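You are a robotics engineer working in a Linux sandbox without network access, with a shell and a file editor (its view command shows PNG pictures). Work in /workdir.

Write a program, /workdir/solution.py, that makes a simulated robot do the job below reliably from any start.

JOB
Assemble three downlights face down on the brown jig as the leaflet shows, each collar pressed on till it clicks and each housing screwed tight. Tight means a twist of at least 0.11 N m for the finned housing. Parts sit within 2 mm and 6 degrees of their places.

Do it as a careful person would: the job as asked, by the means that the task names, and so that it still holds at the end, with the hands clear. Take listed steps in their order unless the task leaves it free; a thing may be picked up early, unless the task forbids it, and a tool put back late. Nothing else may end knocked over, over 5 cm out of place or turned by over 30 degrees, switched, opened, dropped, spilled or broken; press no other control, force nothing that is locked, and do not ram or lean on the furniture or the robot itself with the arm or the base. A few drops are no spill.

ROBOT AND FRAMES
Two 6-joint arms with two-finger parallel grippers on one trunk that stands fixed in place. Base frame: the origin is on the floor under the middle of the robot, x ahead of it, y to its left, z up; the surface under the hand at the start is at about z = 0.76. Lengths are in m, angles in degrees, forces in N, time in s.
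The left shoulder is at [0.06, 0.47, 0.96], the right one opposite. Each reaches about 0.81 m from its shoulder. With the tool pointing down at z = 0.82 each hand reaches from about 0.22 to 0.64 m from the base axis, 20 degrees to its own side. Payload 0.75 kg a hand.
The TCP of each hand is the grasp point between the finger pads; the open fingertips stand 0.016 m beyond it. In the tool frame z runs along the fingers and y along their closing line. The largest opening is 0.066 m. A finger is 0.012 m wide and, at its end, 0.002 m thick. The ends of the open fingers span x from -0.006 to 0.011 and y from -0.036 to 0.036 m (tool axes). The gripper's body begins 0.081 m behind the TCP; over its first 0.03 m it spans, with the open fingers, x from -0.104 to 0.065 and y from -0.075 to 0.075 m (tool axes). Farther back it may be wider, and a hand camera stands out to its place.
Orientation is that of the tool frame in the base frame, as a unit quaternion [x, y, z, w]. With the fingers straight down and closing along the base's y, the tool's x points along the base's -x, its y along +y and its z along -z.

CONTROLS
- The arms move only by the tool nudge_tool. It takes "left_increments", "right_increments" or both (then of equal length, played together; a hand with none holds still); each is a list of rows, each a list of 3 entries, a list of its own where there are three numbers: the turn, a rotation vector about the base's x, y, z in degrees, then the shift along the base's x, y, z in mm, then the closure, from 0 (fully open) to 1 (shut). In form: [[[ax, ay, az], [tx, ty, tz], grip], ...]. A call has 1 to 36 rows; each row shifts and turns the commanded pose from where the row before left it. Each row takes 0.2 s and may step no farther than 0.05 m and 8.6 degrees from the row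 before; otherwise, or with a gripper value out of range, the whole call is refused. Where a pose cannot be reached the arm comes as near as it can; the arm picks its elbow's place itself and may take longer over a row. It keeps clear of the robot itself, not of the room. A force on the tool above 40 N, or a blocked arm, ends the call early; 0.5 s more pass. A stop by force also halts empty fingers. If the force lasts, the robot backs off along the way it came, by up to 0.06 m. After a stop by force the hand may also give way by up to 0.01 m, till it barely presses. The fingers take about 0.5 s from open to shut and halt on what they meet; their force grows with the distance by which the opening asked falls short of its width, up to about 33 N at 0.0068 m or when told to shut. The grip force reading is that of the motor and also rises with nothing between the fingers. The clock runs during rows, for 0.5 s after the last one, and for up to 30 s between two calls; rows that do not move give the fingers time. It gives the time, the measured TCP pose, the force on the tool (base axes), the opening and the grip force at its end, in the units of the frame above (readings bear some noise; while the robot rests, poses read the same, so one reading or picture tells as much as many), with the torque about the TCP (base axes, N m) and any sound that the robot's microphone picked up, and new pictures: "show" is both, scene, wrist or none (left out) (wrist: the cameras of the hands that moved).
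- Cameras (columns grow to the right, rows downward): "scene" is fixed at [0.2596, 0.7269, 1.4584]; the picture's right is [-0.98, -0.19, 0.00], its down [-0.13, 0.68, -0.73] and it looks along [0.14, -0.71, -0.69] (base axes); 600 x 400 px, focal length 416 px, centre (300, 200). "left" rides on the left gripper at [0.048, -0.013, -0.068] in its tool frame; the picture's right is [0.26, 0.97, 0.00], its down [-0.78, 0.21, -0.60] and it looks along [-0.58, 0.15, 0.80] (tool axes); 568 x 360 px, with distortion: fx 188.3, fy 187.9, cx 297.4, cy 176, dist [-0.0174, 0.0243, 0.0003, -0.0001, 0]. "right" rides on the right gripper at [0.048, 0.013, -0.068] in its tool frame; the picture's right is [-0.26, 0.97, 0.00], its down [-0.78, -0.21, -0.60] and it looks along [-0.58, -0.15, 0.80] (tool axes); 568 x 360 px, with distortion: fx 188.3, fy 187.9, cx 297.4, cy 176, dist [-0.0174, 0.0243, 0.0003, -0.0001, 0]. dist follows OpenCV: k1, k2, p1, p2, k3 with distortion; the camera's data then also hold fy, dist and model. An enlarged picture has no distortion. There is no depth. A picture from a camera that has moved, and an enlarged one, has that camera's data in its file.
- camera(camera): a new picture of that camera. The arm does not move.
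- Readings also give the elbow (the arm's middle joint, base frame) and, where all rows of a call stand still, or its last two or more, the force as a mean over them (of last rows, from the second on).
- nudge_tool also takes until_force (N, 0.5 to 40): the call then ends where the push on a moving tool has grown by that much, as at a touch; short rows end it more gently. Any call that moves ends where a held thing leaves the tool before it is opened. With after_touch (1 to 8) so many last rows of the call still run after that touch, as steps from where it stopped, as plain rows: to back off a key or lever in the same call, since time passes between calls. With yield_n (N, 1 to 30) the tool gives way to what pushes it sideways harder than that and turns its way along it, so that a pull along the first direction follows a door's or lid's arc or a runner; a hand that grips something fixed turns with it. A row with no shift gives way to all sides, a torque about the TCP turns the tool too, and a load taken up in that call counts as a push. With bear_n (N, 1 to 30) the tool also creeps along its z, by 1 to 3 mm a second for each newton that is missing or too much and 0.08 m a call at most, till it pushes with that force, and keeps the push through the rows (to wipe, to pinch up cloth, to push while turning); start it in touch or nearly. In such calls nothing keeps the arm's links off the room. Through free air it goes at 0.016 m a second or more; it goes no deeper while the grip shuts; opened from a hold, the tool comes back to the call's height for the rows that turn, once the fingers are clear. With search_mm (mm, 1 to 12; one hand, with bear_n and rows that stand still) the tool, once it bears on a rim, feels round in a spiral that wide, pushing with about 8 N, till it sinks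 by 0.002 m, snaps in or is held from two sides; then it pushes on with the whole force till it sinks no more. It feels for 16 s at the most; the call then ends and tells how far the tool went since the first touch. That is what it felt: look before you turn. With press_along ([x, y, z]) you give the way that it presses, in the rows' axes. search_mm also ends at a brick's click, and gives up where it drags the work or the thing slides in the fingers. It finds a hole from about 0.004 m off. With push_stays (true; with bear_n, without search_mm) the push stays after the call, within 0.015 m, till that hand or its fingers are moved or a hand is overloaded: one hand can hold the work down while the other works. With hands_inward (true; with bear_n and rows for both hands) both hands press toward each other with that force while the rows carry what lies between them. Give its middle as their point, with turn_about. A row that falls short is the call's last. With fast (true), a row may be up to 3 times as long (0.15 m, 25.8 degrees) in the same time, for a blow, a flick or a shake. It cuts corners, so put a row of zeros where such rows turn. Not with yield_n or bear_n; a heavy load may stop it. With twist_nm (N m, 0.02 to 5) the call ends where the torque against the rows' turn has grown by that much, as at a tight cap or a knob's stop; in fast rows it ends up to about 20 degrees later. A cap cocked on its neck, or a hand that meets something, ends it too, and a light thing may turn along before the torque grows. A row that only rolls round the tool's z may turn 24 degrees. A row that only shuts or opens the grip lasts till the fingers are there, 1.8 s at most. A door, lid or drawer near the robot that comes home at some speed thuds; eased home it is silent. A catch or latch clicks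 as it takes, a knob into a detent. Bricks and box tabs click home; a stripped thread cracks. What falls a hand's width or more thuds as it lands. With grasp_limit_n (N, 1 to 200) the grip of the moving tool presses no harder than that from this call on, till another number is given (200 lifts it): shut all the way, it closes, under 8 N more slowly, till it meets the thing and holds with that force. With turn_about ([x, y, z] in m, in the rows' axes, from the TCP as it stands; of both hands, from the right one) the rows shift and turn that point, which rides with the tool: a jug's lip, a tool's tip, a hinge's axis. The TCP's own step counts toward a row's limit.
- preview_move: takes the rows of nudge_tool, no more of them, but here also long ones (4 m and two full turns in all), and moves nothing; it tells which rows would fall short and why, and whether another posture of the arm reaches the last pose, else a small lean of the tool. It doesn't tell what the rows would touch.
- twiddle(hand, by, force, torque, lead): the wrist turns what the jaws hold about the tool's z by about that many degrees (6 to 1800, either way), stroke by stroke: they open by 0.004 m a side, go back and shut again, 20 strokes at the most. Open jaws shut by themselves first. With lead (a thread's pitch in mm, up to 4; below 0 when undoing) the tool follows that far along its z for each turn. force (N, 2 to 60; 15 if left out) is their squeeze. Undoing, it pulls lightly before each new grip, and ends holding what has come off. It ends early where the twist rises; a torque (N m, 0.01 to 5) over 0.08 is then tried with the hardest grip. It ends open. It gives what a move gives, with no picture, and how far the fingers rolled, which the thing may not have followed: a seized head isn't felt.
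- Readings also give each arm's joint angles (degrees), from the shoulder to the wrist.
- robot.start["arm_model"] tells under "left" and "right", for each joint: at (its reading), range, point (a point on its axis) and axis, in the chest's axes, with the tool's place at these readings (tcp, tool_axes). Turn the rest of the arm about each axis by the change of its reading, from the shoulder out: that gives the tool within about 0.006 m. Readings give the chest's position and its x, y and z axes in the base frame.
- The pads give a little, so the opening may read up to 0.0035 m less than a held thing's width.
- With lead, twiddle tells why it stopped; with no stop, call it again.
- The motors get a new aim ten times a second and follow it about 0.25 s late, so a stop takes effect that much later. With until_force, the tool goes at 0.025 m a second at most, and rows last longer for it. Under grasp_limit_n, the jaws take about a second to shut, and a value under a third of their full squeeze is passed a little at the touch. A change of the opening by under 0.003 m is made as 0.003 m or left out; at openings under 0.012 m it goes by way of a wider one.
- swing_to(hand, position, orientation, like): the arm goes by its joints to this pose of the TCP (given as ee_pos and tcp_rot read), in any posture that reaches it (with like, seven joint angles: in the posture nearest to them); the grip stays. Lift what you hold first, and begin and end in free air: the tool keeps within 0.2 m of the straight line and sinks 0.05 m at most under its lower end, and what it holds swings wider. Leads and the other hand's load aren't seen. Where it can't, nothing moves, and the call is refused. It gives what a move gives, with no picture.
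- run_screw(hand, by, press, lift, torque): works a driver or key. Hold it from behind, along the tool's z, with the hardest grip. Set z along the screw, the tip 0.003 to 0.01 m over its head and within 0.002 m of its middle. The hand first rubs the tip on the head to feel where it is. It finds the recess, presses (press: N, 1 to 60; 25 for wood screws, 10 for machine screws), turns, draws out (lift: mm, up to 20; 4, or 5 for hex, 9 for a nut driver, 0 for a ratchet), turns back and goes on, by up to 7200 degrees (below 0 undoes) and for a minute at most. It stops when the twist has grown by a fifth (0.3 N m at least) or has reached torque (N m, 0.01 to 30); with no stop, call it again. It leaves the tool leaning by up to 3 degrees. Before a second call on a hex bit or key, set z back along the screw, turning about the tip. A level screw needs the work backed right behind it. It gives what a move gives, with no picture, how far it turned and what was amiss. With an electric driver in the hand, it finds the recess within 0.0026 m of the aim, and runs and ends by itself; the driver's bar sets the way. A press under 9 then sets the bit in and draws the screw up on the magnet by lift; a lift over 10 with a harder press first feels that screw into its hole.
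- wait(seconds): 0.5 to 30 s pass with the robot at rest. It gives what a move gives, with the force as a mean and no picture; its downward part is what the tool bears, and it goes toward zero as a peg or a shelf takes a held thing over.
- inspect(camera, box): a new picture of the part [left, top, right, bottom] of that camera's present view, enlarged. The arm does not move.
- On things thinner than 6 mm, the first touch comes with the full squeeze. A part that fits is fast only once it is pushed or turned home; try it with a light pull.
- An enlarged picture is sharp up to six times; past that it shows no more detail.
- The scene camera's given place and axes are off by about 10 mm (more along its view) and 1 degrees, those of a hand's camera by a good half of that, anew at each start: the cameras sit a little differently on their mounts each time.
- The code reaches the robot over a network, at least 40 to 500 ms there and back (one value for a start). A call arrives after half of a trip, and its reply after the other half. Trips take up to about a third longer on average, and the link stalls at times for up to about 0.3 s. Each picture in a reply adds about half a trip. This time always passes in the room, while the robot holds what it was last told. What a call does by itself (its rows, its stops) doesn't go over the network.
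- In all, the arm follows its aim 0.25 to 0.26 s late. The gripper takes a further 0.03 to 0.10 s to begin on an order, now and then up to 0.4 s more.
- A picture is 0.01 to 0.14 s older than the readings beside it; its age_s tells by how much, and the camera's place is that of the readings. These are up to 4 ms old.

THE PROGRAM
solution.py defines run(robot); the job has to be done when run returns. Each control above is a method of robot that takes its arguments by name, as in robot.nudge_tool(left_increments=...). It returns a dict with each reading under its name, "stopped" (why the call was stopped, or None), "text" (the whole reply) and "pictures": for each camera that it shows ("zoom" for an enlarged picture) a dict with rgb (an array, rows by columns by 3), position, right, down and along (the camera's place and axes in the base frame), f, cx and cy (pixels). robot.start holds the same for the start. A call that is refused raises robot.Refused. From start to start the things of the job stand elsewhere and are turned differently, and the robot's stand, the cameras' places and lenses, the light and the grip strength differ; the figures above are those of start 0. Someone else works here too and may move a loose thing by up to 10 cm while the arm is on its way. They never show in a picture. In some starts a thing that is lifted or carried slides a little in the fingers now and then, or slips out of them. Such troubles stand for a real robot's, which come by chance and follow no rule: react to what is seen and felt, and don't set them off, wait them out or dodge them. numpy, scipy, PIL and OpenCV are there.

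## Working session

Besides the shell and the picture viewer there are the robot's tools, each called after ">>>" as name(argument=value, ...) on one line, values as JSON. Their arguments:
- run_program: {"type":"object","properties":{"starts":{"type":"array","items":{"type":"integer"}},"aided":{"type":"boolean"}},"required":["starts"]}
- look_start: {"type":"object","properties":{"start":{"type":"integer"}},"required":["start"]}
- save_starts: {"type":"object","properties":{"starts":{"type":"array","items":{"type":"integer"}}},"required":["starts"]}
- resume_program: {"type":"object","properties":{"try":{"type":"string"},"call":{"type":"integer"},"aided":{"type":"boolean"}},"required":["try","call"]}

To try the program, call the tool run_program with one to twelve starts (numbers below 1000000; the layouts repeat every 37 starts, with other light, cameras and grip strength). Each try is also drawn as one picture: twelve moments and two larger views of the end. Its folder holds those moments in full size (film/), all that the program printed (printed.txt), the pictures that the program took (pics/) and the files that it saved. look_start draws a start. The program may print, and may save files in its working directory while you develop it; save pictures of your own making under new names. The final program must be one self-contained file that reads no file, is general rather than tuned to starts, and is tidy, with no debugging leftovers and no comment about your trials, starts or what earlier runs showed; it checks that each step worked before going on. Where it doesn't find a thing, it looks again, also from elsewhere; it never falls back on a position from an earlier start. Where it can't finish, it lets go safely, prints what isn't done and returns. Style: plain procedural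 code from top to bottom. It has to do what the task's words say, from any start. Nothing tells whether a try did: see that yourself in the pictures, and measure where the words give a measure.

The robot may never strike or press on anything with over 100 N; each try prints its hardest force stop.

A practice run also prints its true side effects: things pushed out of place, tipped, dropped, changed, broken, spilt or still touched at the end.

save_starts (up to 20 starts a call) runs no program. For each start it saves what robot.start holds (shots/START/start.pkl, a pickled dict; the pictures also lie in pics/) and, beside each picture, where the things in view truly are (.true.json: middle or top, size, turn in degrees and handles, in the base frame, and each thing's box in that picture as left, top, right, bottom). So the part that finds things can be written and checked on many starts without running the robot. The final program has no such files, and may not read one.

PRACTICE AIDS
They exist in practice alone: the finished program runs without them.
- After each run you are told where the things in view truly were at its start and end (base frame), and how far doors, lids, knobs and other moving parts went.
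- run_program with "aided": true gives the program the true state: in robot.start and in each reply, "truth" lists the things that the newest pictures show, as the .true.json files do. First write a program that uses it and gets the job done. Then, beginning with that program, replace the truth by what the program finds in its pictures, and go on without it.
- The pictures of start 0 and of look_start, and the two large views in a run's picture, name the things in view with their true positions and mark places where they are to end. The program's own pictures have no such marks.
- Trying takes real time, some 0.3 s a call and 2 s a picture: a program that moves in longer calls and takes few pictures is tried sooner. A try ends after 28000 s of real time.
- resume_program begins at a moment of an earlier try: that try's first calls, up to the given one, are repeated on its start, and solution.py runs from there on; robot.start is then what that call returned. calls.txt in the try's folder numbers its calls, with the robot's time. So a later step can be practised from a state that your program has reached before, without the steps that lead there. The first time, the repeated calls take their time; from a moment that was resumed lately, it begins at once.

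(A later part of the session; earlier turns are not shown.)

```bash
cd /workdir; ls; wc -l src/*.py; cat build.sh; python3 st.py 35
```

```text
E32.pkl
__pycache__
arms26.pkl
ba1.pkl
ba1.py
ba2.py
ba3.py
build.sh
cal15.py
dbg.py
devlib.py
dv.py
e_touch.py
exp.py
kin.py
lv.py
m1.py
m2.py
m3.py
m4.py
m5.py
m6.py
m7.py
m8.py
montage.py
mv1.py
old
p1.py
p2.py
p3.py
p4.py
pics
q1.py
q10.py
q2.py
q3.py
q4.py
q5.py
q6.py
q7.py
q8.py
q9.py
res8.pkl
runs
s1.py
s10.py
s11.py
s12.py
s13.py
s14.py
s2.py
s3.py
s4.py
s5.py
s6.py
s7.py
s8.py
s9.py
seg.py
shots
solution.py
src
st.py
start0
t1.py
t10.py
t2.py
t3.py
t4.py
t5.py
t6.py
t7.py
t8.py
t9.py
tv.py
v
world10.pkl
world11.pkl
world13.pkl
world14.pkl
world16.pkl
world19.pkl
world4.pkl
world8.pkl
world9.pkl
  101 src/a_geometry.py
  108 src/b_shapes.py
  132 src/c_vision.py
  237 src/d_arm.py
  123 src/e_calibration.py
  162 src/f_survey.py
  172 src/g_plan.py
  324 src/h_handle.py
  127 src/i_run.py
 1486 total
#!/bin/bash
cd /workdir
if [ "$1" = final ]; then cat src/*.py | grep -v '#dev$' > solution.py; else cat src/*.py dbg.py > solution.py; fi
python3 -m py_compile solution.py && wc -l solution.py
035_start0 found 18  rin:l8Ld rin:l0> rin:r0d rin:l0> rin:r0Ld bow:l8dd bow:l0>m bow:r0d bow:l0> bow:r8d len:r0dL len:r8md len:r0>m len:l8md col:r0dp col:r15mdp col:r21Ldp led:r27>m led:r0d led:r0d led:l8d hou:r8dT906 hou:r0> hou:l8dT906 hou:r0mdT907 cpu=110
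035_start17 found 18  rin:l0d rin:l8> rin:r0d rin:l0> rin:r15ddd bow:l0d bow:l0> bow:r8d bow:l21d len:r0dL len:l0d len:l21d col:r0dp col:r8dp col:r0> col:l0dp led:r0d led:l0d led:r15mmd hou:r15dT906 hou:r0> hou:l0dT904 hou:r0dT907 cpu=110
035_start5 found 18  rin:l15d rin:l0> rin:r0d rin:l21> rin:r8d len:r40> bow:l0> bow:r0d bow:l15d bow:l0> bow:r8d len:r0dL len:r15d len:l15d col:r0dp col:r8mdp col:r8> col:l15dp led:r0d led:r8d led:r0> led:l15d hou:r15dT904 hou:r0> hou:l21dT902 hou:r0dT907 cpu=106
035_start6 found 18  rin:l15d rin:l0> rin:r0d rin:l15> rin:r15d bow:r15d bow:l15d bow:l0>m bow:r0d len:r0dL len:r15d len:l15d[3.0] len:l21d col:r0dp col:r15dp col:r21>m col:l15dp led:r0d led:r15d led:r0> led:l15d hou:r15dT903 hou:r0> hou:l15dT903 hou:r32>m hou:r0dT908 cpu=112
```

```bash
cd /workdir; cat src/a_geometry.py src/b_shapes.py src/c_vision.py
```

```text
"""Assembles three downlights on their jig with two arms and their wrist cameras."""
import cv2
import numpy as np
from scipy.ndimage import map_coordinates, maximum_filter
from scipy.optimize import least_squares
from scipy.spatial.transform import Rotation

MM = 0.001
DEG = np.pi / 180
UP = np.array([0.0, 0.0, 1.0])
TABLE = 0.76


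# ---------------------------------------------------------------- frames and kinematics

UPPER_ARM, FOREARM, HAND = 0.30585, 0.3, 0.1998
FINGERTIP = 0.016
ELBOW_BEND = 11.227


def frame(position=(0, 0, 0), turn=(0, 0, 0)):
    """A 4 x 4 pose from a position and a rotation vector or matrix."""
    pose = np.eye(4)
    turn = np.asarray(turn, float)
    pose[:3, :3] = turn if turn.ndim == 2 else cv2.Rodrigues(turn)[0]
    pose[:3, 3] = position
    return pose


def inverse(pose):
    return frame(-pose[:3, 3] @ pose[:3, :3], pose[:3, :3].T)


def apply(pose, points):
    return points @ pose[:3, :3].T + pose[:3, 3]


def shifted(pose, shift):
    return frame(pose[:3, 3] + shift, pose[:3, :3])


def difference(pose, origin):
    """Shift and rotation vector that take origin to pose, in the axes they are given in."""
    turn = Rotation.from_matrix(pose[:3, :3] @ origin[:3, :3].T).as_rotvec()
    return np.r_[pose[:3, 3] - origin[:3, 3], turn]


def wrap(angle, period=2 * np.pi):
    return (angle + period / 2) % period - period / 2


def heading_of(pose):
    return np.arctan2(pose[1, 0], pose[0, 0])


def levelled(pose):
    return frame(pose[:3, 3], heading_of(pose) * UP)


def about_y(angle):
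    c, s = np.cos(angle), np.sin(angle)
    return np.array([[c, 0, s], [0, 1, 0], [-s, 0, c]])


def about_z(angle):
    c, s = np.cos(angle), np.sin(angle)
    return np.array([[c, -s, 0], [s, c, 0], [0, 0, 1]])


def leaning(heading, lean):
    """Tool axes with the fingers down, leaning toward a heading, and a level closing line."""
    return about_z(heading) @ about_y(np.pi - lean)


def forward(shoulder, q):
    """Pose of the TCP and the arm's Jacobian at the joint angles q."""
    base = about_z(q[0])
    upper = base @ about_y(q[1])
    fore = upper @ about_y(q[2])
    rolled = fore @ about_z(q[3])
    hand = rolled @ about_y(q[4]) @ about_z(q[5])
    elbow = shoulder + UPPER_ARM * upper[:, 2]
    wrist = elbow + FOREARM * fore[:, 2]
    tcp = wrist + HAND * hand[:, 2]
    axes = np.array([UP, base[:, 1], base[:, 1], fore[:, 2], rolled[:, 1], hand[:, 2]])
    levers = tcp - np.array([shoulder, shoulder, elbow, wrist, wrist, wrist])
    return frame(tcp, hand), np.hstack([np.cross(axes, levers), axes]).T


def backward(shoulder, pose):
    """Joint angles for a TCP pose; a pose beyond reach gives a straight elbow."""
    wrist = pose[:3, 3] - HAND * pose[:3, 2] - shoulder
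    bend = np.clip((wrist @ wrist - UPPER_ARM ** 2 - FOREARM ** 2) / (2 * UPPER_ARM * FOREARM), -1, 1)
    swing, elbow = np.arctan2(wrist[1], wrist[0]), np.arccos(bend)
    lift = (np.arctan2(np.hypot(wrist[0], wrist[1]), wrist[2])
            - np.arctan2(FOREARM * np.sin(elbow), UPPER_ARM + FOREARM * bend))
    m = (about_z(swing) @ about_y(lift + elbow)).T @ pose[:3, :3]
    return np.array([swing, lift, elbow, np.arctan2(m[1, 2], m[0, 2]),
                     np.arccos(np.clip(m[2, 2], -1, 1)), np.arctan2(m[2, 1], -m[2, 0])])


# ---------------------------------------------------------------- what the things look like

CELL = 0.2 * MM


def circle(radius, height, x=0.0, y=0.0, count=72):
    """Points and tangents of a level circle; sizes in mm."""
    angle = np.arange(count) * 2 * np.pi / count
    c, s = np.cos(angle), np.sin(angle)
    return np.c_[radius * c + x, radius * s + y, np.full(count, height)] * MM, np.c_[-s, c, np.zeros(count)]


def line(start, end, count):
    """Points and tangents of a straight edge, clear of its ends; sizes in mm."""
    start, end = np.array(start) * MM, np.array(end) * MM
    points = start + (end - start) * ((np.arange(count) + 1) / (count + 1))[:, None]
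    return points, np.tile((end - start) / np.linalg.norm(end - start), (count, 1))


def turned(edge, angle):
    return tuple(part @ about_z(angle).T for part in edge)


def make_shape(edges, profile=None):
    """A thing's visible edges and, for a round thing, the solid that its (r, z) profile sweeps."""
    shape = {'points': np.vstack([edge[0] for edge in edges]), 'tangents': np.vstack([edge[1] for edge in edges])}
    if profile:
        solid = np.zeros((350, 250), np.uint8)
        cv2.fillPoly(solid, [np.round(np.array(profile) * MM / CELL).astype(np.int32)], 1)
        shape['solid'] = cv2.erode(solid, np.ones((3, 3)))
        shape['radius'], shape['top'] = np.max(profile, axis=0) * MM
    return shape


def finger_shape(width):
    """The edges that outline both fingers, in the tool frame."""
    edges = []
    for side in (-1, 1):
        def at(x, y, z):
            return x, side * (width / MM / 2 + y), z
        edges += [line(at(8.1, 1.76, 16), at(14.3, 14.75, -14), 20), line(at(7.5, 0, 16), at(-1.5, 0, 16), 8),
                  line(at(-1.8, 0, 16), at(-12.05, 2.75, -14), 20)]
    return make_shape(edges)


def finger_corners(width, side):
    """Corners of a block that holds one finger, in the tool frame."""
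    corners = np.array([(8.2, 0, 16), (8.2, 1.8, 16), (-1.8, 0, 16), (-1.8, 1.8, 16),
                        (21, 5, -44), (21, 28, -44), (-22.5, 5, -44), (-22.5, 28, -44)]) * MM
    return (corners + [0, width / 2, 0]) * [1, side, 1]


JIG_NEAR, JIG_FAR, JIG_END, JIG_TOP, PITCH = -62.25, 52.35, 175.1, 12.0, 115.2
LOWER_EDGE, UPPER_EDGE, BOSS = 0.6, 10.9, (17.1, 17.9)


def jig_shape(eye, outline=False):
    """The jig's edges, or only its outline, as an eye at this place in the jig's frame sees them."""
    corners = [(JIG_NEAR, -JIG_END), (JIG_NEAR, JIG_END), (JIG_FAR, JIG_END), (JIG_FAR, -JIG_END)]
    beyond = [JIG_NEAR - eye[0] / MM, eye[1] / MM - JIG_END, eye[0] / MM - JIG_FAR, -JIG_END - eye[1] / MM]
    edges = [] if outline else [circle(*BOSS, y=k * PITCH, count=36) for k in (-1, 0, 1)]
    for k, count in enumerate((70, 24, 70, 24)):
        heights = [UPPER_EDGE] if beyond[k] < 25 else [LOWER_EDGE] if outline else [LOWER_EDGE, UPPER_EDGE]
        edges += [line((*corners[k], height), (*corners[(k + 1) % 4], height), count) for height in heights]
    return make_shape(edges)


PINS = [(x, y) for x in (-7.75, 7.75) for y in (-40.6, 40.6)]
PIN_TOP = 24.9

LEAFLET_HALF, LEAFLET_SLOPE, LEAFLET_TOP = 210, 56.5 * DEG, 265
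LEAFLET_SHAPE = make_shape([line((0, -LEAFLET_HALF, 1.3), (0, LEAFLET_HALF, 1.3), 40)] + [
    line((0, y, 1.3), (150 * np.cos(LEAFLET_SLOPE), y, 1.3 + 150 * np.sin(LEAFLET_SLOPE)), 30)
    for y in (-LEAFLET_HALF, LEAFLET_HALF)])

EAR = [line((33, -4.5, 8.85), (44, -4.5, 8.85), 6), line((33, 4.5, 8.85), (44, 4.5, 8.85), 6),
       line((44, -4.5, 8.85), (44, 4.5, 8.85), 5)]
EARS = EAR + [turned(edge, np.pi) for edge in EAR]
FIN = [line((13, -1.15, 62.3), (26.3, -1.15, 62.3), 4), line((13, 1.15, 62.3), (26.3, 1.15, 62.3), 4),
       line((26.85, -1.5, 62.3), (26.85, 1.5, 62.3), 2)]
FINS = [turned(edge, k * np.pi / 8) for k in range(16) for edge in FIN]
SHAPES = {
    'jig': make_shape([circle(*BOSS)] + [circle(1.2, PIN_TOP, x, y, 12) for x, y in PINS]
                      + [circle(3, JIG_TOP, x, y, 12) for x, y in PINS], [(0, 12), (18, 12), BOSS, (0, BOSS[1])]),
    'ring': make_shape([circle(35.1, 3), circle(24.35, 13.1), circle(23.35, 12.9), circle(19.9, 3)] + EARS,
                       [(20, 0), (35.1, 0), (35.1, 3), (24.35, 3), (24.35, 13), (23.35, 13), (23.35, 3), (20, 3)]),
    'bowl': make_shape([circle(10.95, 23.4), circle(15.4, 26), circle(22.15, 1)],
                       [(0, 0), (22.1, 0), (21, 10), (15.4, 20), (15.4, 26), (14.2, 26), (14.2, 23.4), (0, 23.4)]),
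    'lens': make_shape([circle(13.57, 8), circle(12.02, 8.15), circle(13.56, 0.66)],
                       [(0, 0), (13.55, 0), (13.55, 8), (0, 8)]),
    'collar': make_shape([circle(4.9, 22.85, count=36), circle(16, 17.9), circle(17.85, 17.9), circle(19, 0.35)],
                         [(0, 0), (19, 0), (17.85, 17.8), (8, 17.8), (6.1, 22.7), (0, 22.7)]),
    'led': make_shape([circle(10, 9.2), circle(15.03, 8.6), circle(15.1, 0.2)], [(0, 0), (15, 0), (15, 8.7), (0, 9)]),
    'housing': make_shape([circle(28.55, 1.9)] + FINS, [(0, 0), (28.5, 0), (26.3, 62), (0, 62)])}

# The leaflet's steps in their order. In mm: the width that the fingers read, the height of their tips on the
# part, how high over the table the part comes to rest at a station, and how far above that it is still free.
# Last, the share of its edges that a picture bears out when it is in plain view.
PARTS = {
    'ring': {'width': 48.6, 'hold': 4.2, 'seat': 12.0, 'free': 13, 'plain': 0.6},
    'bowl': {'width': 30.7, 'hold': 19.0, 'seat': 14.8, 'free': 12, 'plain': 0.7},
    'lens': {'width': 25.4, 'hold': 4.2, 'seat': 38.2, 'free': 5, 'plain': 0.72},
    'collar': {'width': 36.5, 'hold': 6.0, 'seat': 35.0, 'free': 15, 'plain': 0.72},
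    'led': {'width': 28.9, 'hold': 3.3, 'seat': 51.6, 'free': 7, 'plain': 0.72},
    'housing': {'width': 52.7, 'hold': 42.0, 'seat': 19.0, 'free': 9, 'plain': 0.8}}
COLLAR_SHOULDER, SCREW_TRAVEL = 17.9 * MM, 4 * MM


# ---------------------------------------------------------------- fitting shapes to pictures

def project(view, points):
    """Pixels and depths of world points."""
    local = (points - view['camera'][:3, 3]) @ view['camera'][:3, :3]
    depth = local[..., 2]
    return local[..., :2] / np.maximum(depth, 1e-3)[..., None] * view['f'] + view['centre'], depth


def sample(image, pixels):
    """Values of an image at pixels of any shape; zero outside of it."""
    grid = pixels.reshape(-1, pixels.shape[-2], 2).astype(np.float32)
    values = cv2.remap(image, grid, None, cv2.INTER_LINEAR)
    return values.reshape(pixels.shape[:-1] + image.shape[2:])


def smooth(rgb, sigma):
    """The picture on a scale that gives edges in the shade the weight of those in the light."""
    return cv2.GaussianBlur(np.sqrt(rgb.astype(np.float32) + 8), (0, 0), sigma)


def edge_directions(image, faint):
    """Per pixel, cosine and sine of twice the edge normal's angle, fading out on faint edges."""
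    dx = cv2.Sobel(image, cv2.CV_32F, 1, 0, scale=0.125)
    dy = cv2.Sobel(image, cv2.CV_32F, 0, 1, scale=0.125)
    xx, yy, xy = (dx * dx).sum(2), (dy * dy).sum(2), (dx * dy).sum(2)
    return np.dstack([xx - yy, 2 * xy]) / (xx + yy + faint ** 2)[..., None]


def edge_normals(view, points, tangents):
    pixels = project(view, points)[0]
    along = project(view, points + 1e-4 * tangents)[0] - pixels
    along /= np.linalg.norm(along, axis=1, keepdims=True) + 1e-12
    return pixels, np.c_[-along[:, 1], along[:, 0]]


def hidden(points, eye, shape, pose):
    """Which points the solid of a round shape hides from the eye."""
    if 'solid' not in shape:
        return np.zeros(len(points), bool)
    local = inverse(pose)
    points, eye = apply(local, points), apply(local, eye)
    rays = (eye - points) / np.linalg.norm(eye - points, axis=1, keepdims=True)
    length = np.clip((shape['top'] - points[:, 2]) / np.maximum(rays[:, 2], 0.01), 2 * MM, 0.09).max()
    path = points[:, None] + rays[:, None] * np.arange(0.7 * MM, length, 0.7 * MM)[:, None]
    cells = np.stack([np.hypot(path[..., 0], path[..., 1]), path[..., 2]], -1) / CELL
    return sample(shape['solid'], cells).max(1) > 0


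def exposed_edges(view, shape, pose, others=()):
    """The edge points of a shape that no solid hides, and their tangents, in the shape's frame."""
    world = apply(pose, shape['points'])
    seen = project(view, world)[1] > 0.02
    for other, place in ((shape, pose), *others):
        seen &= ~hidden(world, view['camera'][:3, 3], other, place)
    return shape['points'][seen], shape['tangents'][seen]


def visible_edges(view, shape, pose, others=()):
    """Those exposed edge points that lie in the free part of the picture."""
    points, tangents = exposed_edges(view, shape, pose, others)
    seen = sample(view['free'], project(view, apply(pose, points))[0]) > 0 if len(points) else []
    return points[seen], tangents[seen]


def shift_grid(wide, long, step, high=0.0):
    """Shifts on a grid that spans so many mm to either side along x, y and z."""
    axes = [np.arange(-(half // step), half // step + 1) * step for half in (wide, long, high)]
    return np.stack(np.meshgrid(*axes), -1).reshape(-1, 3) * MM


def match(view, shape, pose, shifts, others=()):
    """For each shift of the pose: how well the shape's edges lie along the picture's, and the share in view."""
    points, tangents = exposed_edges(view, shape, pose, others)
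    if len(points) < 12:
        return np.zeros((2, len(shifts)))
    some = np.linspace(0, len(points) - 1, min(len(points), 101)).astype(int)
    world = apply(pose, points[some])
    normals = edge_normals(view, world, tangents[some] @ pose[:3, :3].T)[1]
    wanted = np.c_[normals[:, 0] ** 2 - normals[:, 1] ** 2, 2 * normals[:, 0] * normals[:, 1]]
    pixels = project(view, world + shifts[:, None])[0]
    free = sample(view['free'], pixels)
    agreement = ((sample(view['directions'], pixels) * wanted).sum(2) * free).mean(1)
    return agreement / (0.2 + 0.8 * free.mean(1)), free.mean(1)


def nearest_edges(view, pixels, normals, reach):
    """Distance along each normal to the best edge within reach, and how distinct that edge is."""
    steps = np.arange(-reach - 1.5, reach + 1.75, 0.5)
    tangents = np.c_[normals[:, 1], -normals[:, 0]]
    lines = pixels[:, None] + normals[:, None] * steps[:, None]
    profile = sum(sample(view['image'], lines + side * tangents[:, None]) for side in (-1.5, 0, 1.5)) / 3
    slope = np.linalg.norm(profile[:, 4:] - profile[:, :-4], axis=2)
    usable = cv2.erode(sample(view['free'], lines), np.ones((1, 5)))[:, 3:-3] > 0
    before, here, after = slope[:, :-2], slope[:, 1:-1], slope[:, 2:]
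    steps = steps[3:-3]
    peaks = (here >= before) & (here > after) & usable
    merit = peaks * np.sqrt(here) * np.exp(-(steps / reach) ** 2)
    best = np.arange(len(pixels)), merit.argmax(1)
    between = 0.25 * (before - after)[best] / np.minimum((before - 2 * here + after)[best], -1e-6)
    strength = (here * peaks)[best] ** 2
    return steps[best[1]] + np.clip(between, -0.5, 0.5), strength / (strength + 0.45 ** 2)


def refine(view, shape, guess, slack, reaches, others=(), start=None):
    """Fits a pose to the picture's edges; slack is how far the guess may be off, as shift and turn.

    The fit holds the pose, its covariance, and the share of the shape's visible edges that the
    picture bears out.
    """
    pose = guess if start is None else start
    for reach in reaches:
        points, tangents = visible_edges(view, shape, pose, others)
        if len(points) < 12:
            return {'pose': pose, 'share': 0.0, 'spread': np.diag(slack ** 2)}
        pixels, normals = edge_normals(view, apply(pose, points), tangents @ pose[:3, :3].T)
        gaps, strength = nearest_edges(view, pixels, normals, reach)
        targets = pixels + normals * gaps[:, None]
        for _ in range(3):
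            world = apply(pose, points)
            pixels, depth = project(view, world)
            gaps = ((targets - pixels) * normals).sum(1)
            toward = np.c_[normals * view['f'], -((pixels - view['centre']) * normals).sum(1)]
            toward = toward / depth[:, None] @ view['camera'][:3, :3].T
            slopes = np.c_[toward, np.cross(world - pose[:3, 3], toward)]
            weights = strength / (1 + (gaps / (0.25 * reach)) ** 2) / reach ** 2
            spread = np.linalg.inv(slopes.T @ (slopes * weights[:, None]) + np.diag(slack ** -2.0))
            step = spread @ (slopes.T @ (weights * gaps) - difference(pose, guess) / slack ** 2)
            pose = frame(pose[:3, 3] + step[:3], cv2.Rodrigues(step[3:])[0] @ pose[:3, :3])
    return {'pose': pose, 'share': float(np.mean(strength * (np.abs(gaps) < 1.2))), 'spread': spread}
```

```bash
cd /workdir; cat src/d_arm.py src/e_calibration.py
```

```text
# ---------------------------------------------------------------- moving the arms

OPEN = 0.066
SAG = np.array([0.0, 2.3, 1.27, 3.1, 2.0, 0.0]) * DEG  # per metre of a joint's lever
PLAY = np.array([0.12, 0.33, 0.33, 0.16, 0.18, 0.15]) * DEG


def stated_camera(picture):
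    """The pose that a picture states for its camera."""
    axes = np.transpose([picture['right'], picture['down'], picture['along']])
    return frame(picture['position'], Rotation.from_matrix(axes).as_matrix())


def new_arm(start, name):
    """What is known of an arm: its model, its errors and its latest state."""
    shoulder = np.round(np.add(start['arm_model'][name]['point'][1], start['chest position']), 3)
    arm = {'name': name, 'side': 1 if name == 'left' else -1, 'shoulder': shoulder, 'offsets': np.zeros(6),
           'base': np.zeros(3), 'opening': OPEN, 'load': None, 'parked': False}
    note(arm, start)
    arm['aim'] = tool_pose(arm)
    arm['mount'] = arm['stated mount'] = inverse(tool_pose(arm)) @ stated_camera(start['pictures'][name])
    return arm


def note(arm, reply):
    """Takes in a reply's readings; the joint angles are sharpened with the finer pose reading."""
    name, flip = arm['name'], -arm['side']
    a = reply[name + '_joint angles']
    q = np.array([flip * a[0], a[1] + ELBOW_BEND, a[3] - ELBOW_BEND, flip * a[4], a[5], flip * a[6]]) * DEG
    pose, jacobian = forward(arm['shoulder'], q)
    read = frame(reply[name + '_ee_pos'], Rotation.from_quat(reply[name + '_tcp_rot']).as_matrix())
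    trust = np.repeat([1e4, 1.2e3], 3)
    slopes = jacobian * trust[:, None]
    misfit = difference(read, pose) * trust
    arm['q'] = q + np.linalg.solve(slopes.T @ slopes + 1.6e3 ** 2 * np.eye(6), slopes.T @ misfit)
    arm['width'] = reply[name + '_width']


def tool_pose(arm, q=None):
    """Where the tool truly is at these joint readings (the present ones if left out)."""
    return shifted(forward(arm['shoulder'], (arm['q'] if q is None else q) + arm['offsets'])[0], arm['base'])


def joints_for(arm, pose):
    """The joint readings at which the tool truly has this pose."""
    return backward(arm['shoulder'] + arm['base'], pose) - arm['offsets']


def command_for(arm, q, way=0):
    """The pose to command so that the joints get to q against their weight and, going this way, their friction."""
    sag = SAG * forward(arm['shoulder'], q)[1][2]
    play = PLAY + [0, 0.4 * abs(sag[1]), 0, 0, 0, 0]
    return forward(arm['shoulder'], q + sag + way * play)[0]


def relax(robot, arm):
    """Commands the arm to stay where it is without pushing; later rows build on this command."""
    command = command_for(arm, arm['q'])
    try:
        note(arm, robot.swing_to(hand=arm['name'], position=command[:3, 3].tolist(),
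                                 orientation=Rotation.from_matrix(command[:3, :3]).as_quat().tolist()))
        arm['aim'] = command
    except robot.Refused:
        print('   REFUSED relax')  #dev
        drive(robot, arm, [command])


def drive(robot, arm, commands, **options):
    """Plays commanded poses, as a rule one to a row, and returns the last reply."""
    rows = []
    for command in commands:
        step = difference(command, arm['aim'])
        pieces = 1 + int(max(np.linalg.norm(step[:3]) / 0.049, np.linalg.norm(step[3:]) / (8.5 * DEG)))
        shift, turn = np.round(step[:3] / MM / pieces, 1), np.round(step[3:] / DEG / pieces, 2)
        arm['aim'] = frame(arm['aim'][:3, 3] + pieces * shift * MM,
                           cv2.Rodrigues(pieces * turn * DEG)[0] @ arm['aim'][:3, :3])
        rows += [[turn.tolist(), shift.tolist(), float(1 - arm['opening'] / OPEN)]] * pieces
    for first in range(0, len(rows), 36):
        reply = robot.nudge_tool(**{arm['name'] + '_increments': rows[first:first + 36]}, **options)
        note(arm, reply)
        if reply['stopped']:
            print('   STOPPED', reply['stopped'])  #dev
            break
    if reply['stopped'] or 'bear_n' in options:
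        arm['aim'] = forward(arm['shoulder'], arm['q'])[0]
        relax(robot, arm)
    return reply


def set_fingers(robot, arm, opening):
    arm['opening'] = float(np.clip(opening, 0, OPEN))
    drive(robot, arm, [arm['aim']])


def follow(robot, arm, poses, **options):
    """Takes the tool through true poses, one to a row, with the joints' sag and friction made up for."""
    commands, way, before = [], np.zeros(6), arm['q']
    for pose in poses:
        q = joints_for(arm, pose)
        way, before = np.clip(way + (q - before) / (0.1 * DEG), -1, 1), q
        commands.append(command_for(arm, q, way))
    arm['parked'] = False
    before = arm['q']  #dev
    reply = drive(robot, arm, commands + commands[-1:], **options)
    LOG.append(('follow', arm['name'], np.array([before] + [joints_for(arm, p) for p in poses]), way, arm['q'], bool(reply['stopped']), arm['load'] and arm['load']['kind'], __import__('sys')._getframe(2).f_code.co_name, __import__('sys')._getframe(2).f_lineno))  #dev
    return reply


def bearing(arm, point):
    """Heading from the arm's shoulder to a point."""
    return np.arctan2(point[1] - arm['shoulder'][1], point[0] - arm['shoulder'][0])


def between(arm, start, end, shares):
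    """Poses on the way from start to end: the wrist goes straight, and the hand turns evenly against the arm."""
    first, last = (pose[:3, 3] - HAND * pose[:3, 2] for pose in (start, end))
    axes = about_z(-bearing(arm, first)) @ start[:3, :3]
    turn = Rotation.from_matrix(axes.T @ about_z(-bearing(arm, last)) @ end[:3, :3]).as_rotvec()
    poses = []
    for share in shares:
        wrist = first + (last - first) * share
        hand = about_z(bearing(arm, wrist)) @ axes @ cv2.Rodrigues(turn * share)[0]
        poses.append(frame(wrist + HAND * hand[:, 2], hand))
    return poses


def ramp(arm, start, end, pace):
    """Poses from start to end, easing in and out, at most pace apart."""
    poses = between(arm, start, end, np.linspace(0, 1, 5))
    steps = np.array([difference(b, a) for a, b in zip(poses, poses[1:])])
    length = 4 * max(np.linalg.norm(steps[:, :3], axis=1).max() / pace,
                     np.linalg.norm(steps[:, 3:], axis=1).max() / (7.5 * DEG))
    speeds = np.r_[0.4, np.ones(int(length)), 0.6, 0.2]
    return between(arm, start, end, np.cumsum(speeds) / speeds.sum())


def move(robot, arm, *poses, pace=0.04, **options):
    """Takes the tool to one true pose after the other."""
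    legs = zip((tool_pose(arm), *poses), poses)
    return follow(robot, arm, [pose for start, end in legs for pose in ramp(arm, start, end, pace)], **options)


def descend(robot, arm, pose):
    """Lowers the tool to a pose; where it misses, it comes down anew and aims off by its miss."""
    goal = pose
    move(robot, arm, goal, pace=0.006)
    for _ in range(4):
        miss = (pose - tool_pose(arm))[:3, 3]
        if np.linalg.norm(miss) < 2 * MM:
            break
        print('   miss', miss / MM)  #dev
        goal = shifted(goal, 0.6 * np.clip(miss, -3 * MM, 3 * MM))
        move(robot, arm, within_reach(arm, shifted(goal, 0.008 * UP)), pace=0.005)
        move(robot, arm, goal, pace=0.005)


def pointing(tip, heading, lean):
    """The tool pose that has the fingertips' middle at tip."""
    axes = leaning(heading, lean)
    return frame(tip - axes @ [0.003, 0, FINGERTIP], axes)


def strain(arm, pose):
    """A cost for coming near the ends of the joints' ranges or a straight elbow; infinite beyond them."""
    q = joints_for(arm, pose) / DEG
    if not (q[1] < 80.8 and 15 < q[2] < 158 and abs(q[3]) < 115 and 9 < q[4] < 118 and abs(q[5]) < 160):
        return np.inf
    return np.sum(np.maximum([(q[1] - 76) / 2, (42 - q[2]) / 8, (q[2] - 135) / 12, (35 - q[4]) / 10], 0) ** 2)


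def within_reach(arm, pose):
    """The pose, drawn toward the shoulder as far as the arm needs it."""
    inward = about_z(bearing(arm, pose[:3, 3] - HAND * pose[:3, 2])) @ [-0.002, 0, 0]
    while joints_for(arm, pose)[2] < 16 * DEG:
        pose = shifted(pose, inward)
    return pose


def go_high(robot, arm, pose):
    """Takes the empty hand to a pose high above the table, lifting it first if it is low."""
    here = tool_pose(arm)
    lift = [within_reach(arm, shifted(here, (0.89 - here[2, 3]) * UP))] if here[2, 3] < 0.88 else []
    move(robot, arm, *lift, within_reach(arm, pose))


def park(robot, arm):
    """Takes the hand to the front of its own shoulder, out of the other's way."""
    if not arm['parked']:
        go_high(robot, arm, pointing(arm['shoulder'] + [0.27, 0, 0.02], 0, 0))
        arm['parked'] = True


# ---------------------------------------------------------------- looking

WHOLE = (0, 0, 568, 360)


def look(robot, arm, box):
    """A picture of the hand's camera with its true pose and with the fingers masked out."""
    picture = robot.inspect(camera=arm['name'], box=[int(edge) for edge in box])['pictures']['zoom']
    q = backward(arm['shoulder'], stated_camera(picture) @ inverse(arm['stated mount']))
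    LOG.append(('look', arm['name'], q, arm['q']))  #dev
    rgb = np.asarray(picture['rgb'])
    view = {'rgb': rgb, 'f': picture['f'], 'centre': np.array([picture['cx'], picture['cy']]), 'q': q,
            'image': smooth(rgb, 0.8), 'directions': edge_directions(smooth(rgb, 1.4), 0.1)}
    return place_view(view, arm)


def place_view(view, arm):
    """Gives a view the poses that the arm's calibration implies, and its mask."""
    view['tool'] = tool_pose(arm, view['q'])
    view['camera'] = view['tool'] @ arm['mount']
    view['free'] = np.pad(np.ones(np.subtract(view['rgb'].shape[:2], 4), np.uint8), 2)
    for side in (-1, 1):
        pixels = project(view, apply(view['tool'], finger_corners(arm['width'], side)))[0]
        hull = cv2.convexHull(np.clip(pixels, -2e4, 2e4).astype(np.int32))
        cv2.fillConvexPoly(view['free'], hull, 0)
        cv2.polylines(view['free'], [hull], True, 0, int(3 + view['f'] / 70))
    return view


def look_at(robot, arm, points):
    """An enlarged picture that holds all of these world points."""
    whole = {'camera': tool_pose(arm) @ arm['mount'], 'f': 188.0, 'centre': np.array([297.0, 176.0])}
    pixels = np.clip(project(whole, points)[0], 0, [568, 360])
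    low, high = pixels.min(0), pixels.max(0)
    half = np.array([284, 180]) * np.clip(((high - low + 8) / [568, 360]).max(), 0.25, 1)
    middle = np.clip((low + high) / 2, half, [568, 360] - half)
    return look(robot, arm, np.r_[middle - half, middle + half])


def on_plane(view, pixels, height):
    """The world points at this height that the pixels show."""
    rays = np.c_[(pixels - view['centre']) / view['f'], np.ones(len(pixels))] @ view['camera'][:3, :3].T
    return view['camera'][:3, 3] + rays * ((height - view['camera'][2, 3]) / np.minimum(rays[:, 2:], -1e-3))


# ---------------------------------------------------------------- finding the jig and calibrating on it

CALIBRATION_VIEWS = (  # station (1 is the one nearest to the arm), heading from the radial, lean, tip height
    (0.6, 0, 12, 0.92), (1, -45, 8, 0.87), (1, 50, 8, 0.87), (0.7, 35, 28, 0.86), (0.7, -40, 28, 0.86),
    (0, 0, 32, 0.86), (1, 0, -5, 0.86), (0, -20, 20, 0.87), (0, 25, 22, 0.87))
CALIBRATION_BOX = (127, 0, 467, 215)


def fit_fingers(view):
    """The gripper's pose as this view has it, from the outline of the open fingers."""
    dark = cv2.GaussianBlur(np.clip(view['rgb'].max(2), 45, 85).astype(np.float32), (0, 0), view['f'] / 160)
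    dark = np.dstack([dark / 12] * 3)
    bare = {**view, 'free': np.pad(np.ones(np.subtract(dark.shape[:2], 4), np.uint8), 2)}
    rough = {**bare, 'image': dark, 'directions': edge_directions(dark, 0.1)}
    shape = finger_shape(OPEN)
    shifts = shift_grid(13, 13, 1, 13) @ view['camera'][:3, :3].T
    start = shifted(view['tool'], shifts[match(rough, shape, view['tool'], shifts)[0].argmax()])
    slack = np.repeat([20 * MM, 3 * DEG], 3)
    start = refine(rough, shape, view['tool'], slack, (12, 7, 4), start=start)['pose']
    return refine(bare, shape, view['tool'], slack, (2.5, 1.5), start=start)


def brown_patch(view, middle, margin):
    """The pixels of the largest brown patch that lies within margin of a jig with this middle."""
    red, green, blue = np.moveaxis(cv2.GaussianBlur(view['rgb'], (0, 0), 1).astype(np.float32), 2, 0)
    brown = (red > 1.25 * green + 3) & (red > 1.4 * blue) & (red > 40)
    places = on_plane(view, np.argwhere(brown)[:, ::-1], TABLE + JIG_TOP * MM)
    brown[brown] = (np.abs(places - middle)[:, :2] < np.array([-JIG_NEAR, JIG_END]) * MM + margin).all(1)
    count, labels, stats, _ = cv2.connectedComponentsWithStats(brown.astype(np.uint8))
    if count < 2 or stats[1:, cv2.CC_STAT_AREA].max() < 800:
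        return None
    return np.argwhere(labels == 1 + stats[1:, cv2.CC_STAT_AREA].argmax())[:, ::-1]


def fit_jig(view, guess, margin):
    """The jig's pose as this view has it, given that it lies within margin of the guess."""
    board = brown_patch(view, guess[:3, 3], margin)
    if board is None:
        return {'share': 0.0}
    filled = np.zeros(view['rgb'].shape, np.float32)
    cv2.fillConvexPoly(filled, cv2.convexHull(board.astype(np.int32)), (3, 3, 3))
    rough = {**view, 'image': cv2.GaussianBlur(filled, (0, 0), 1.5)}
    slack = np.array([margin, margin, 0.01, 2 * DEG, 2 * DEG, 4 * DEG])
    outline = jig_shape(apply(inverse(guess), view['camera'][:3, 3]), outline=True)
    fits = []
    for start in (guess, refine(rough, outline, guess, slack, (100, 60, 40, 25, 15, 8))['pose']):
        shape = jig_shape(apply(inverse(start), view['camera'][:3, 3]))
        fits += [refine(view, shape, guess, 4 * slack, reaches, start=start)
                 for reaches in ((12, 8, 5, 3, 2, 1.5), (5, 3, 2, 1.5))]
    return max(fits, key=lambda fit: fit['share'])


def sighting(view, fit, is_jig):
    """A fit with what is needed to compare it with a model of the arm."""
    wobble = np.diag(np.repeat([0.3 * MM, 0.08 * DEG] if is_jig else [0.3 * MM, 0.5 * DEG], 3))
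    wobble[:3, 3:] = np.cross(wobble[3:, 3:], fit['pose'][:3, 3] - view['tool'][:3, 3]).T
    weight = np.linalg.inv(np.linalg.cholesky(fit['spread'] + wobble @ wobble.T))
    return {'q': view['q'], 'camera': view['camera'], 'pose': fit['pose'], 'weight': weight, 'is_jig': is_jig}


def solve_errors(arm, sightings, jig):
    """Finds the joint offsets, base shift and camera mount that explain the sightings; returns the misfit."""
    stated = arm['stated mount']
    slack = np.r_[np.array([3, 0.7, 0.7, 2.5, 2.5, 2.5]) * DEG, 0.03, 0.03, 0.01, np.repeat([6 * MM, 0.7 * DEG], 3)]

    def misfit(scaled):
        x = scaled * slack
        arm['offsets'], arm['base'] = x[:6], x[6:9]
        arm['mount'] = frame(stated[:3, 3] + x[9:12], cv2.Rodrigues(x[12:])[0] @ stated[:3, :3])
        errors = []
        for seen in sightings:
            in_tool = inverse(tool_pose(arm, seen['q'])) @ jig if seen['is_jig'] else np.eye(4)
            error = seen['weight'] @ difference(seen['camera'] @ inverse(arm['mount']) @ in_tool, seen['pose'])
            errors.append(error / (1 + error @ error / 25) ** 0.25)
        return np.r_[np.ravel(errors), scaled]

    errors = misfit(least_squares(misfit, np.zeros(15), max_nfev=8).x)[:-15].reshape(-1, 6)
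    return np.sqrt(np.mean(errors[[seen['is_jig'] for seen in sightings]] ** 2, axis=1))


def sight_jig(arm, view, guess, margin, sightings):
    """Adds what a view shows of the fingers and the jig to the sightings; tells whether the jig was there."""
    fingers = fit_fingers(view)
    if fingers['share'] > 0.8:
        sightings.append(sighting(view, fingers, False))
        arm['mount'] = inverse(fingers['pose']) @ view['camera']
    board = fit_jig(place_view(view, arm), guess, margin)
    if board['share'] > 0.65:
        sightings.append(sighting(view, board, True))
    return board['share'] > 0.65


def calibrate(robot, arm, jig):
    """Finds the jig (unless it is known) and, on it, the arm's errors. Returns the jig's pose or None."""
    sightings = []
    middle = np.array([0.48, 0.0, TABLE]) if jig is None else jig[:3, 3]
    for back, aside in ((0.13, 0), (0.11, 0), (0.16, 0), (0.08, 0.15), (0.12, 0), (0.12, -0.15), (0.12, 0)):
        heading = bearing(arm, middle) / 3
        tip = middle + about_z(heading) @ [-back, aside, 0.21]
        move(robot, arm, within_reach(arm, pointing(tip, heading, 14 * DEG)))
        view = look(robot, arm, WHOLE)
        board = brown_patch(view, middle, [0.1, 0.25])
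        if board is None:
            continue
        places = on_plane(view, board, TABLE + JIG_TOP * MM)
        seen = np.r_[np.percentile(places[:, :2], [1, 99], axis=0).mean(0), TABLE]
        centred, middle = np.linalg.norm(seen - middle) < 0.06, seen if jig is None else middle
        if (centred or jig is not None) and sight_jig(arm, view, frame(middle), 0.06, sightings):
            break
    else:
        return None
    if jig is None:
        jig = frame([*sightings[-1]['pose'][:2, 3], TABLE])
    solve_errors(arm, sightings, jig)
    for station, turn, lean, height in CALIBRATION_VIEWS:
        tip = np.r_[jig[:2, 3] + [0, station * arm['side'] * PITCH * MM], height]
        move(robot, arm, within_reach(arm, pointing(tip, bearing(arm, tip) + turn * DEG, lean * DEG)))
        sight_jig(arm, look(robot, arm, CALIBRATION_BOX), jig, 0.04, sightings)
        misfits = solve_errors(arm, sightings, jig)
    print(arm['name'], len(sightings), misfits.round(1), arm['offsets'] / DEG, arm['base'] / MM, difference(arm['mount'], arm['stated mount']) / np.repeat([MM, DEG], 3))  #dev
    return jig if (misfits < 2).sum() >= 5 else None
```

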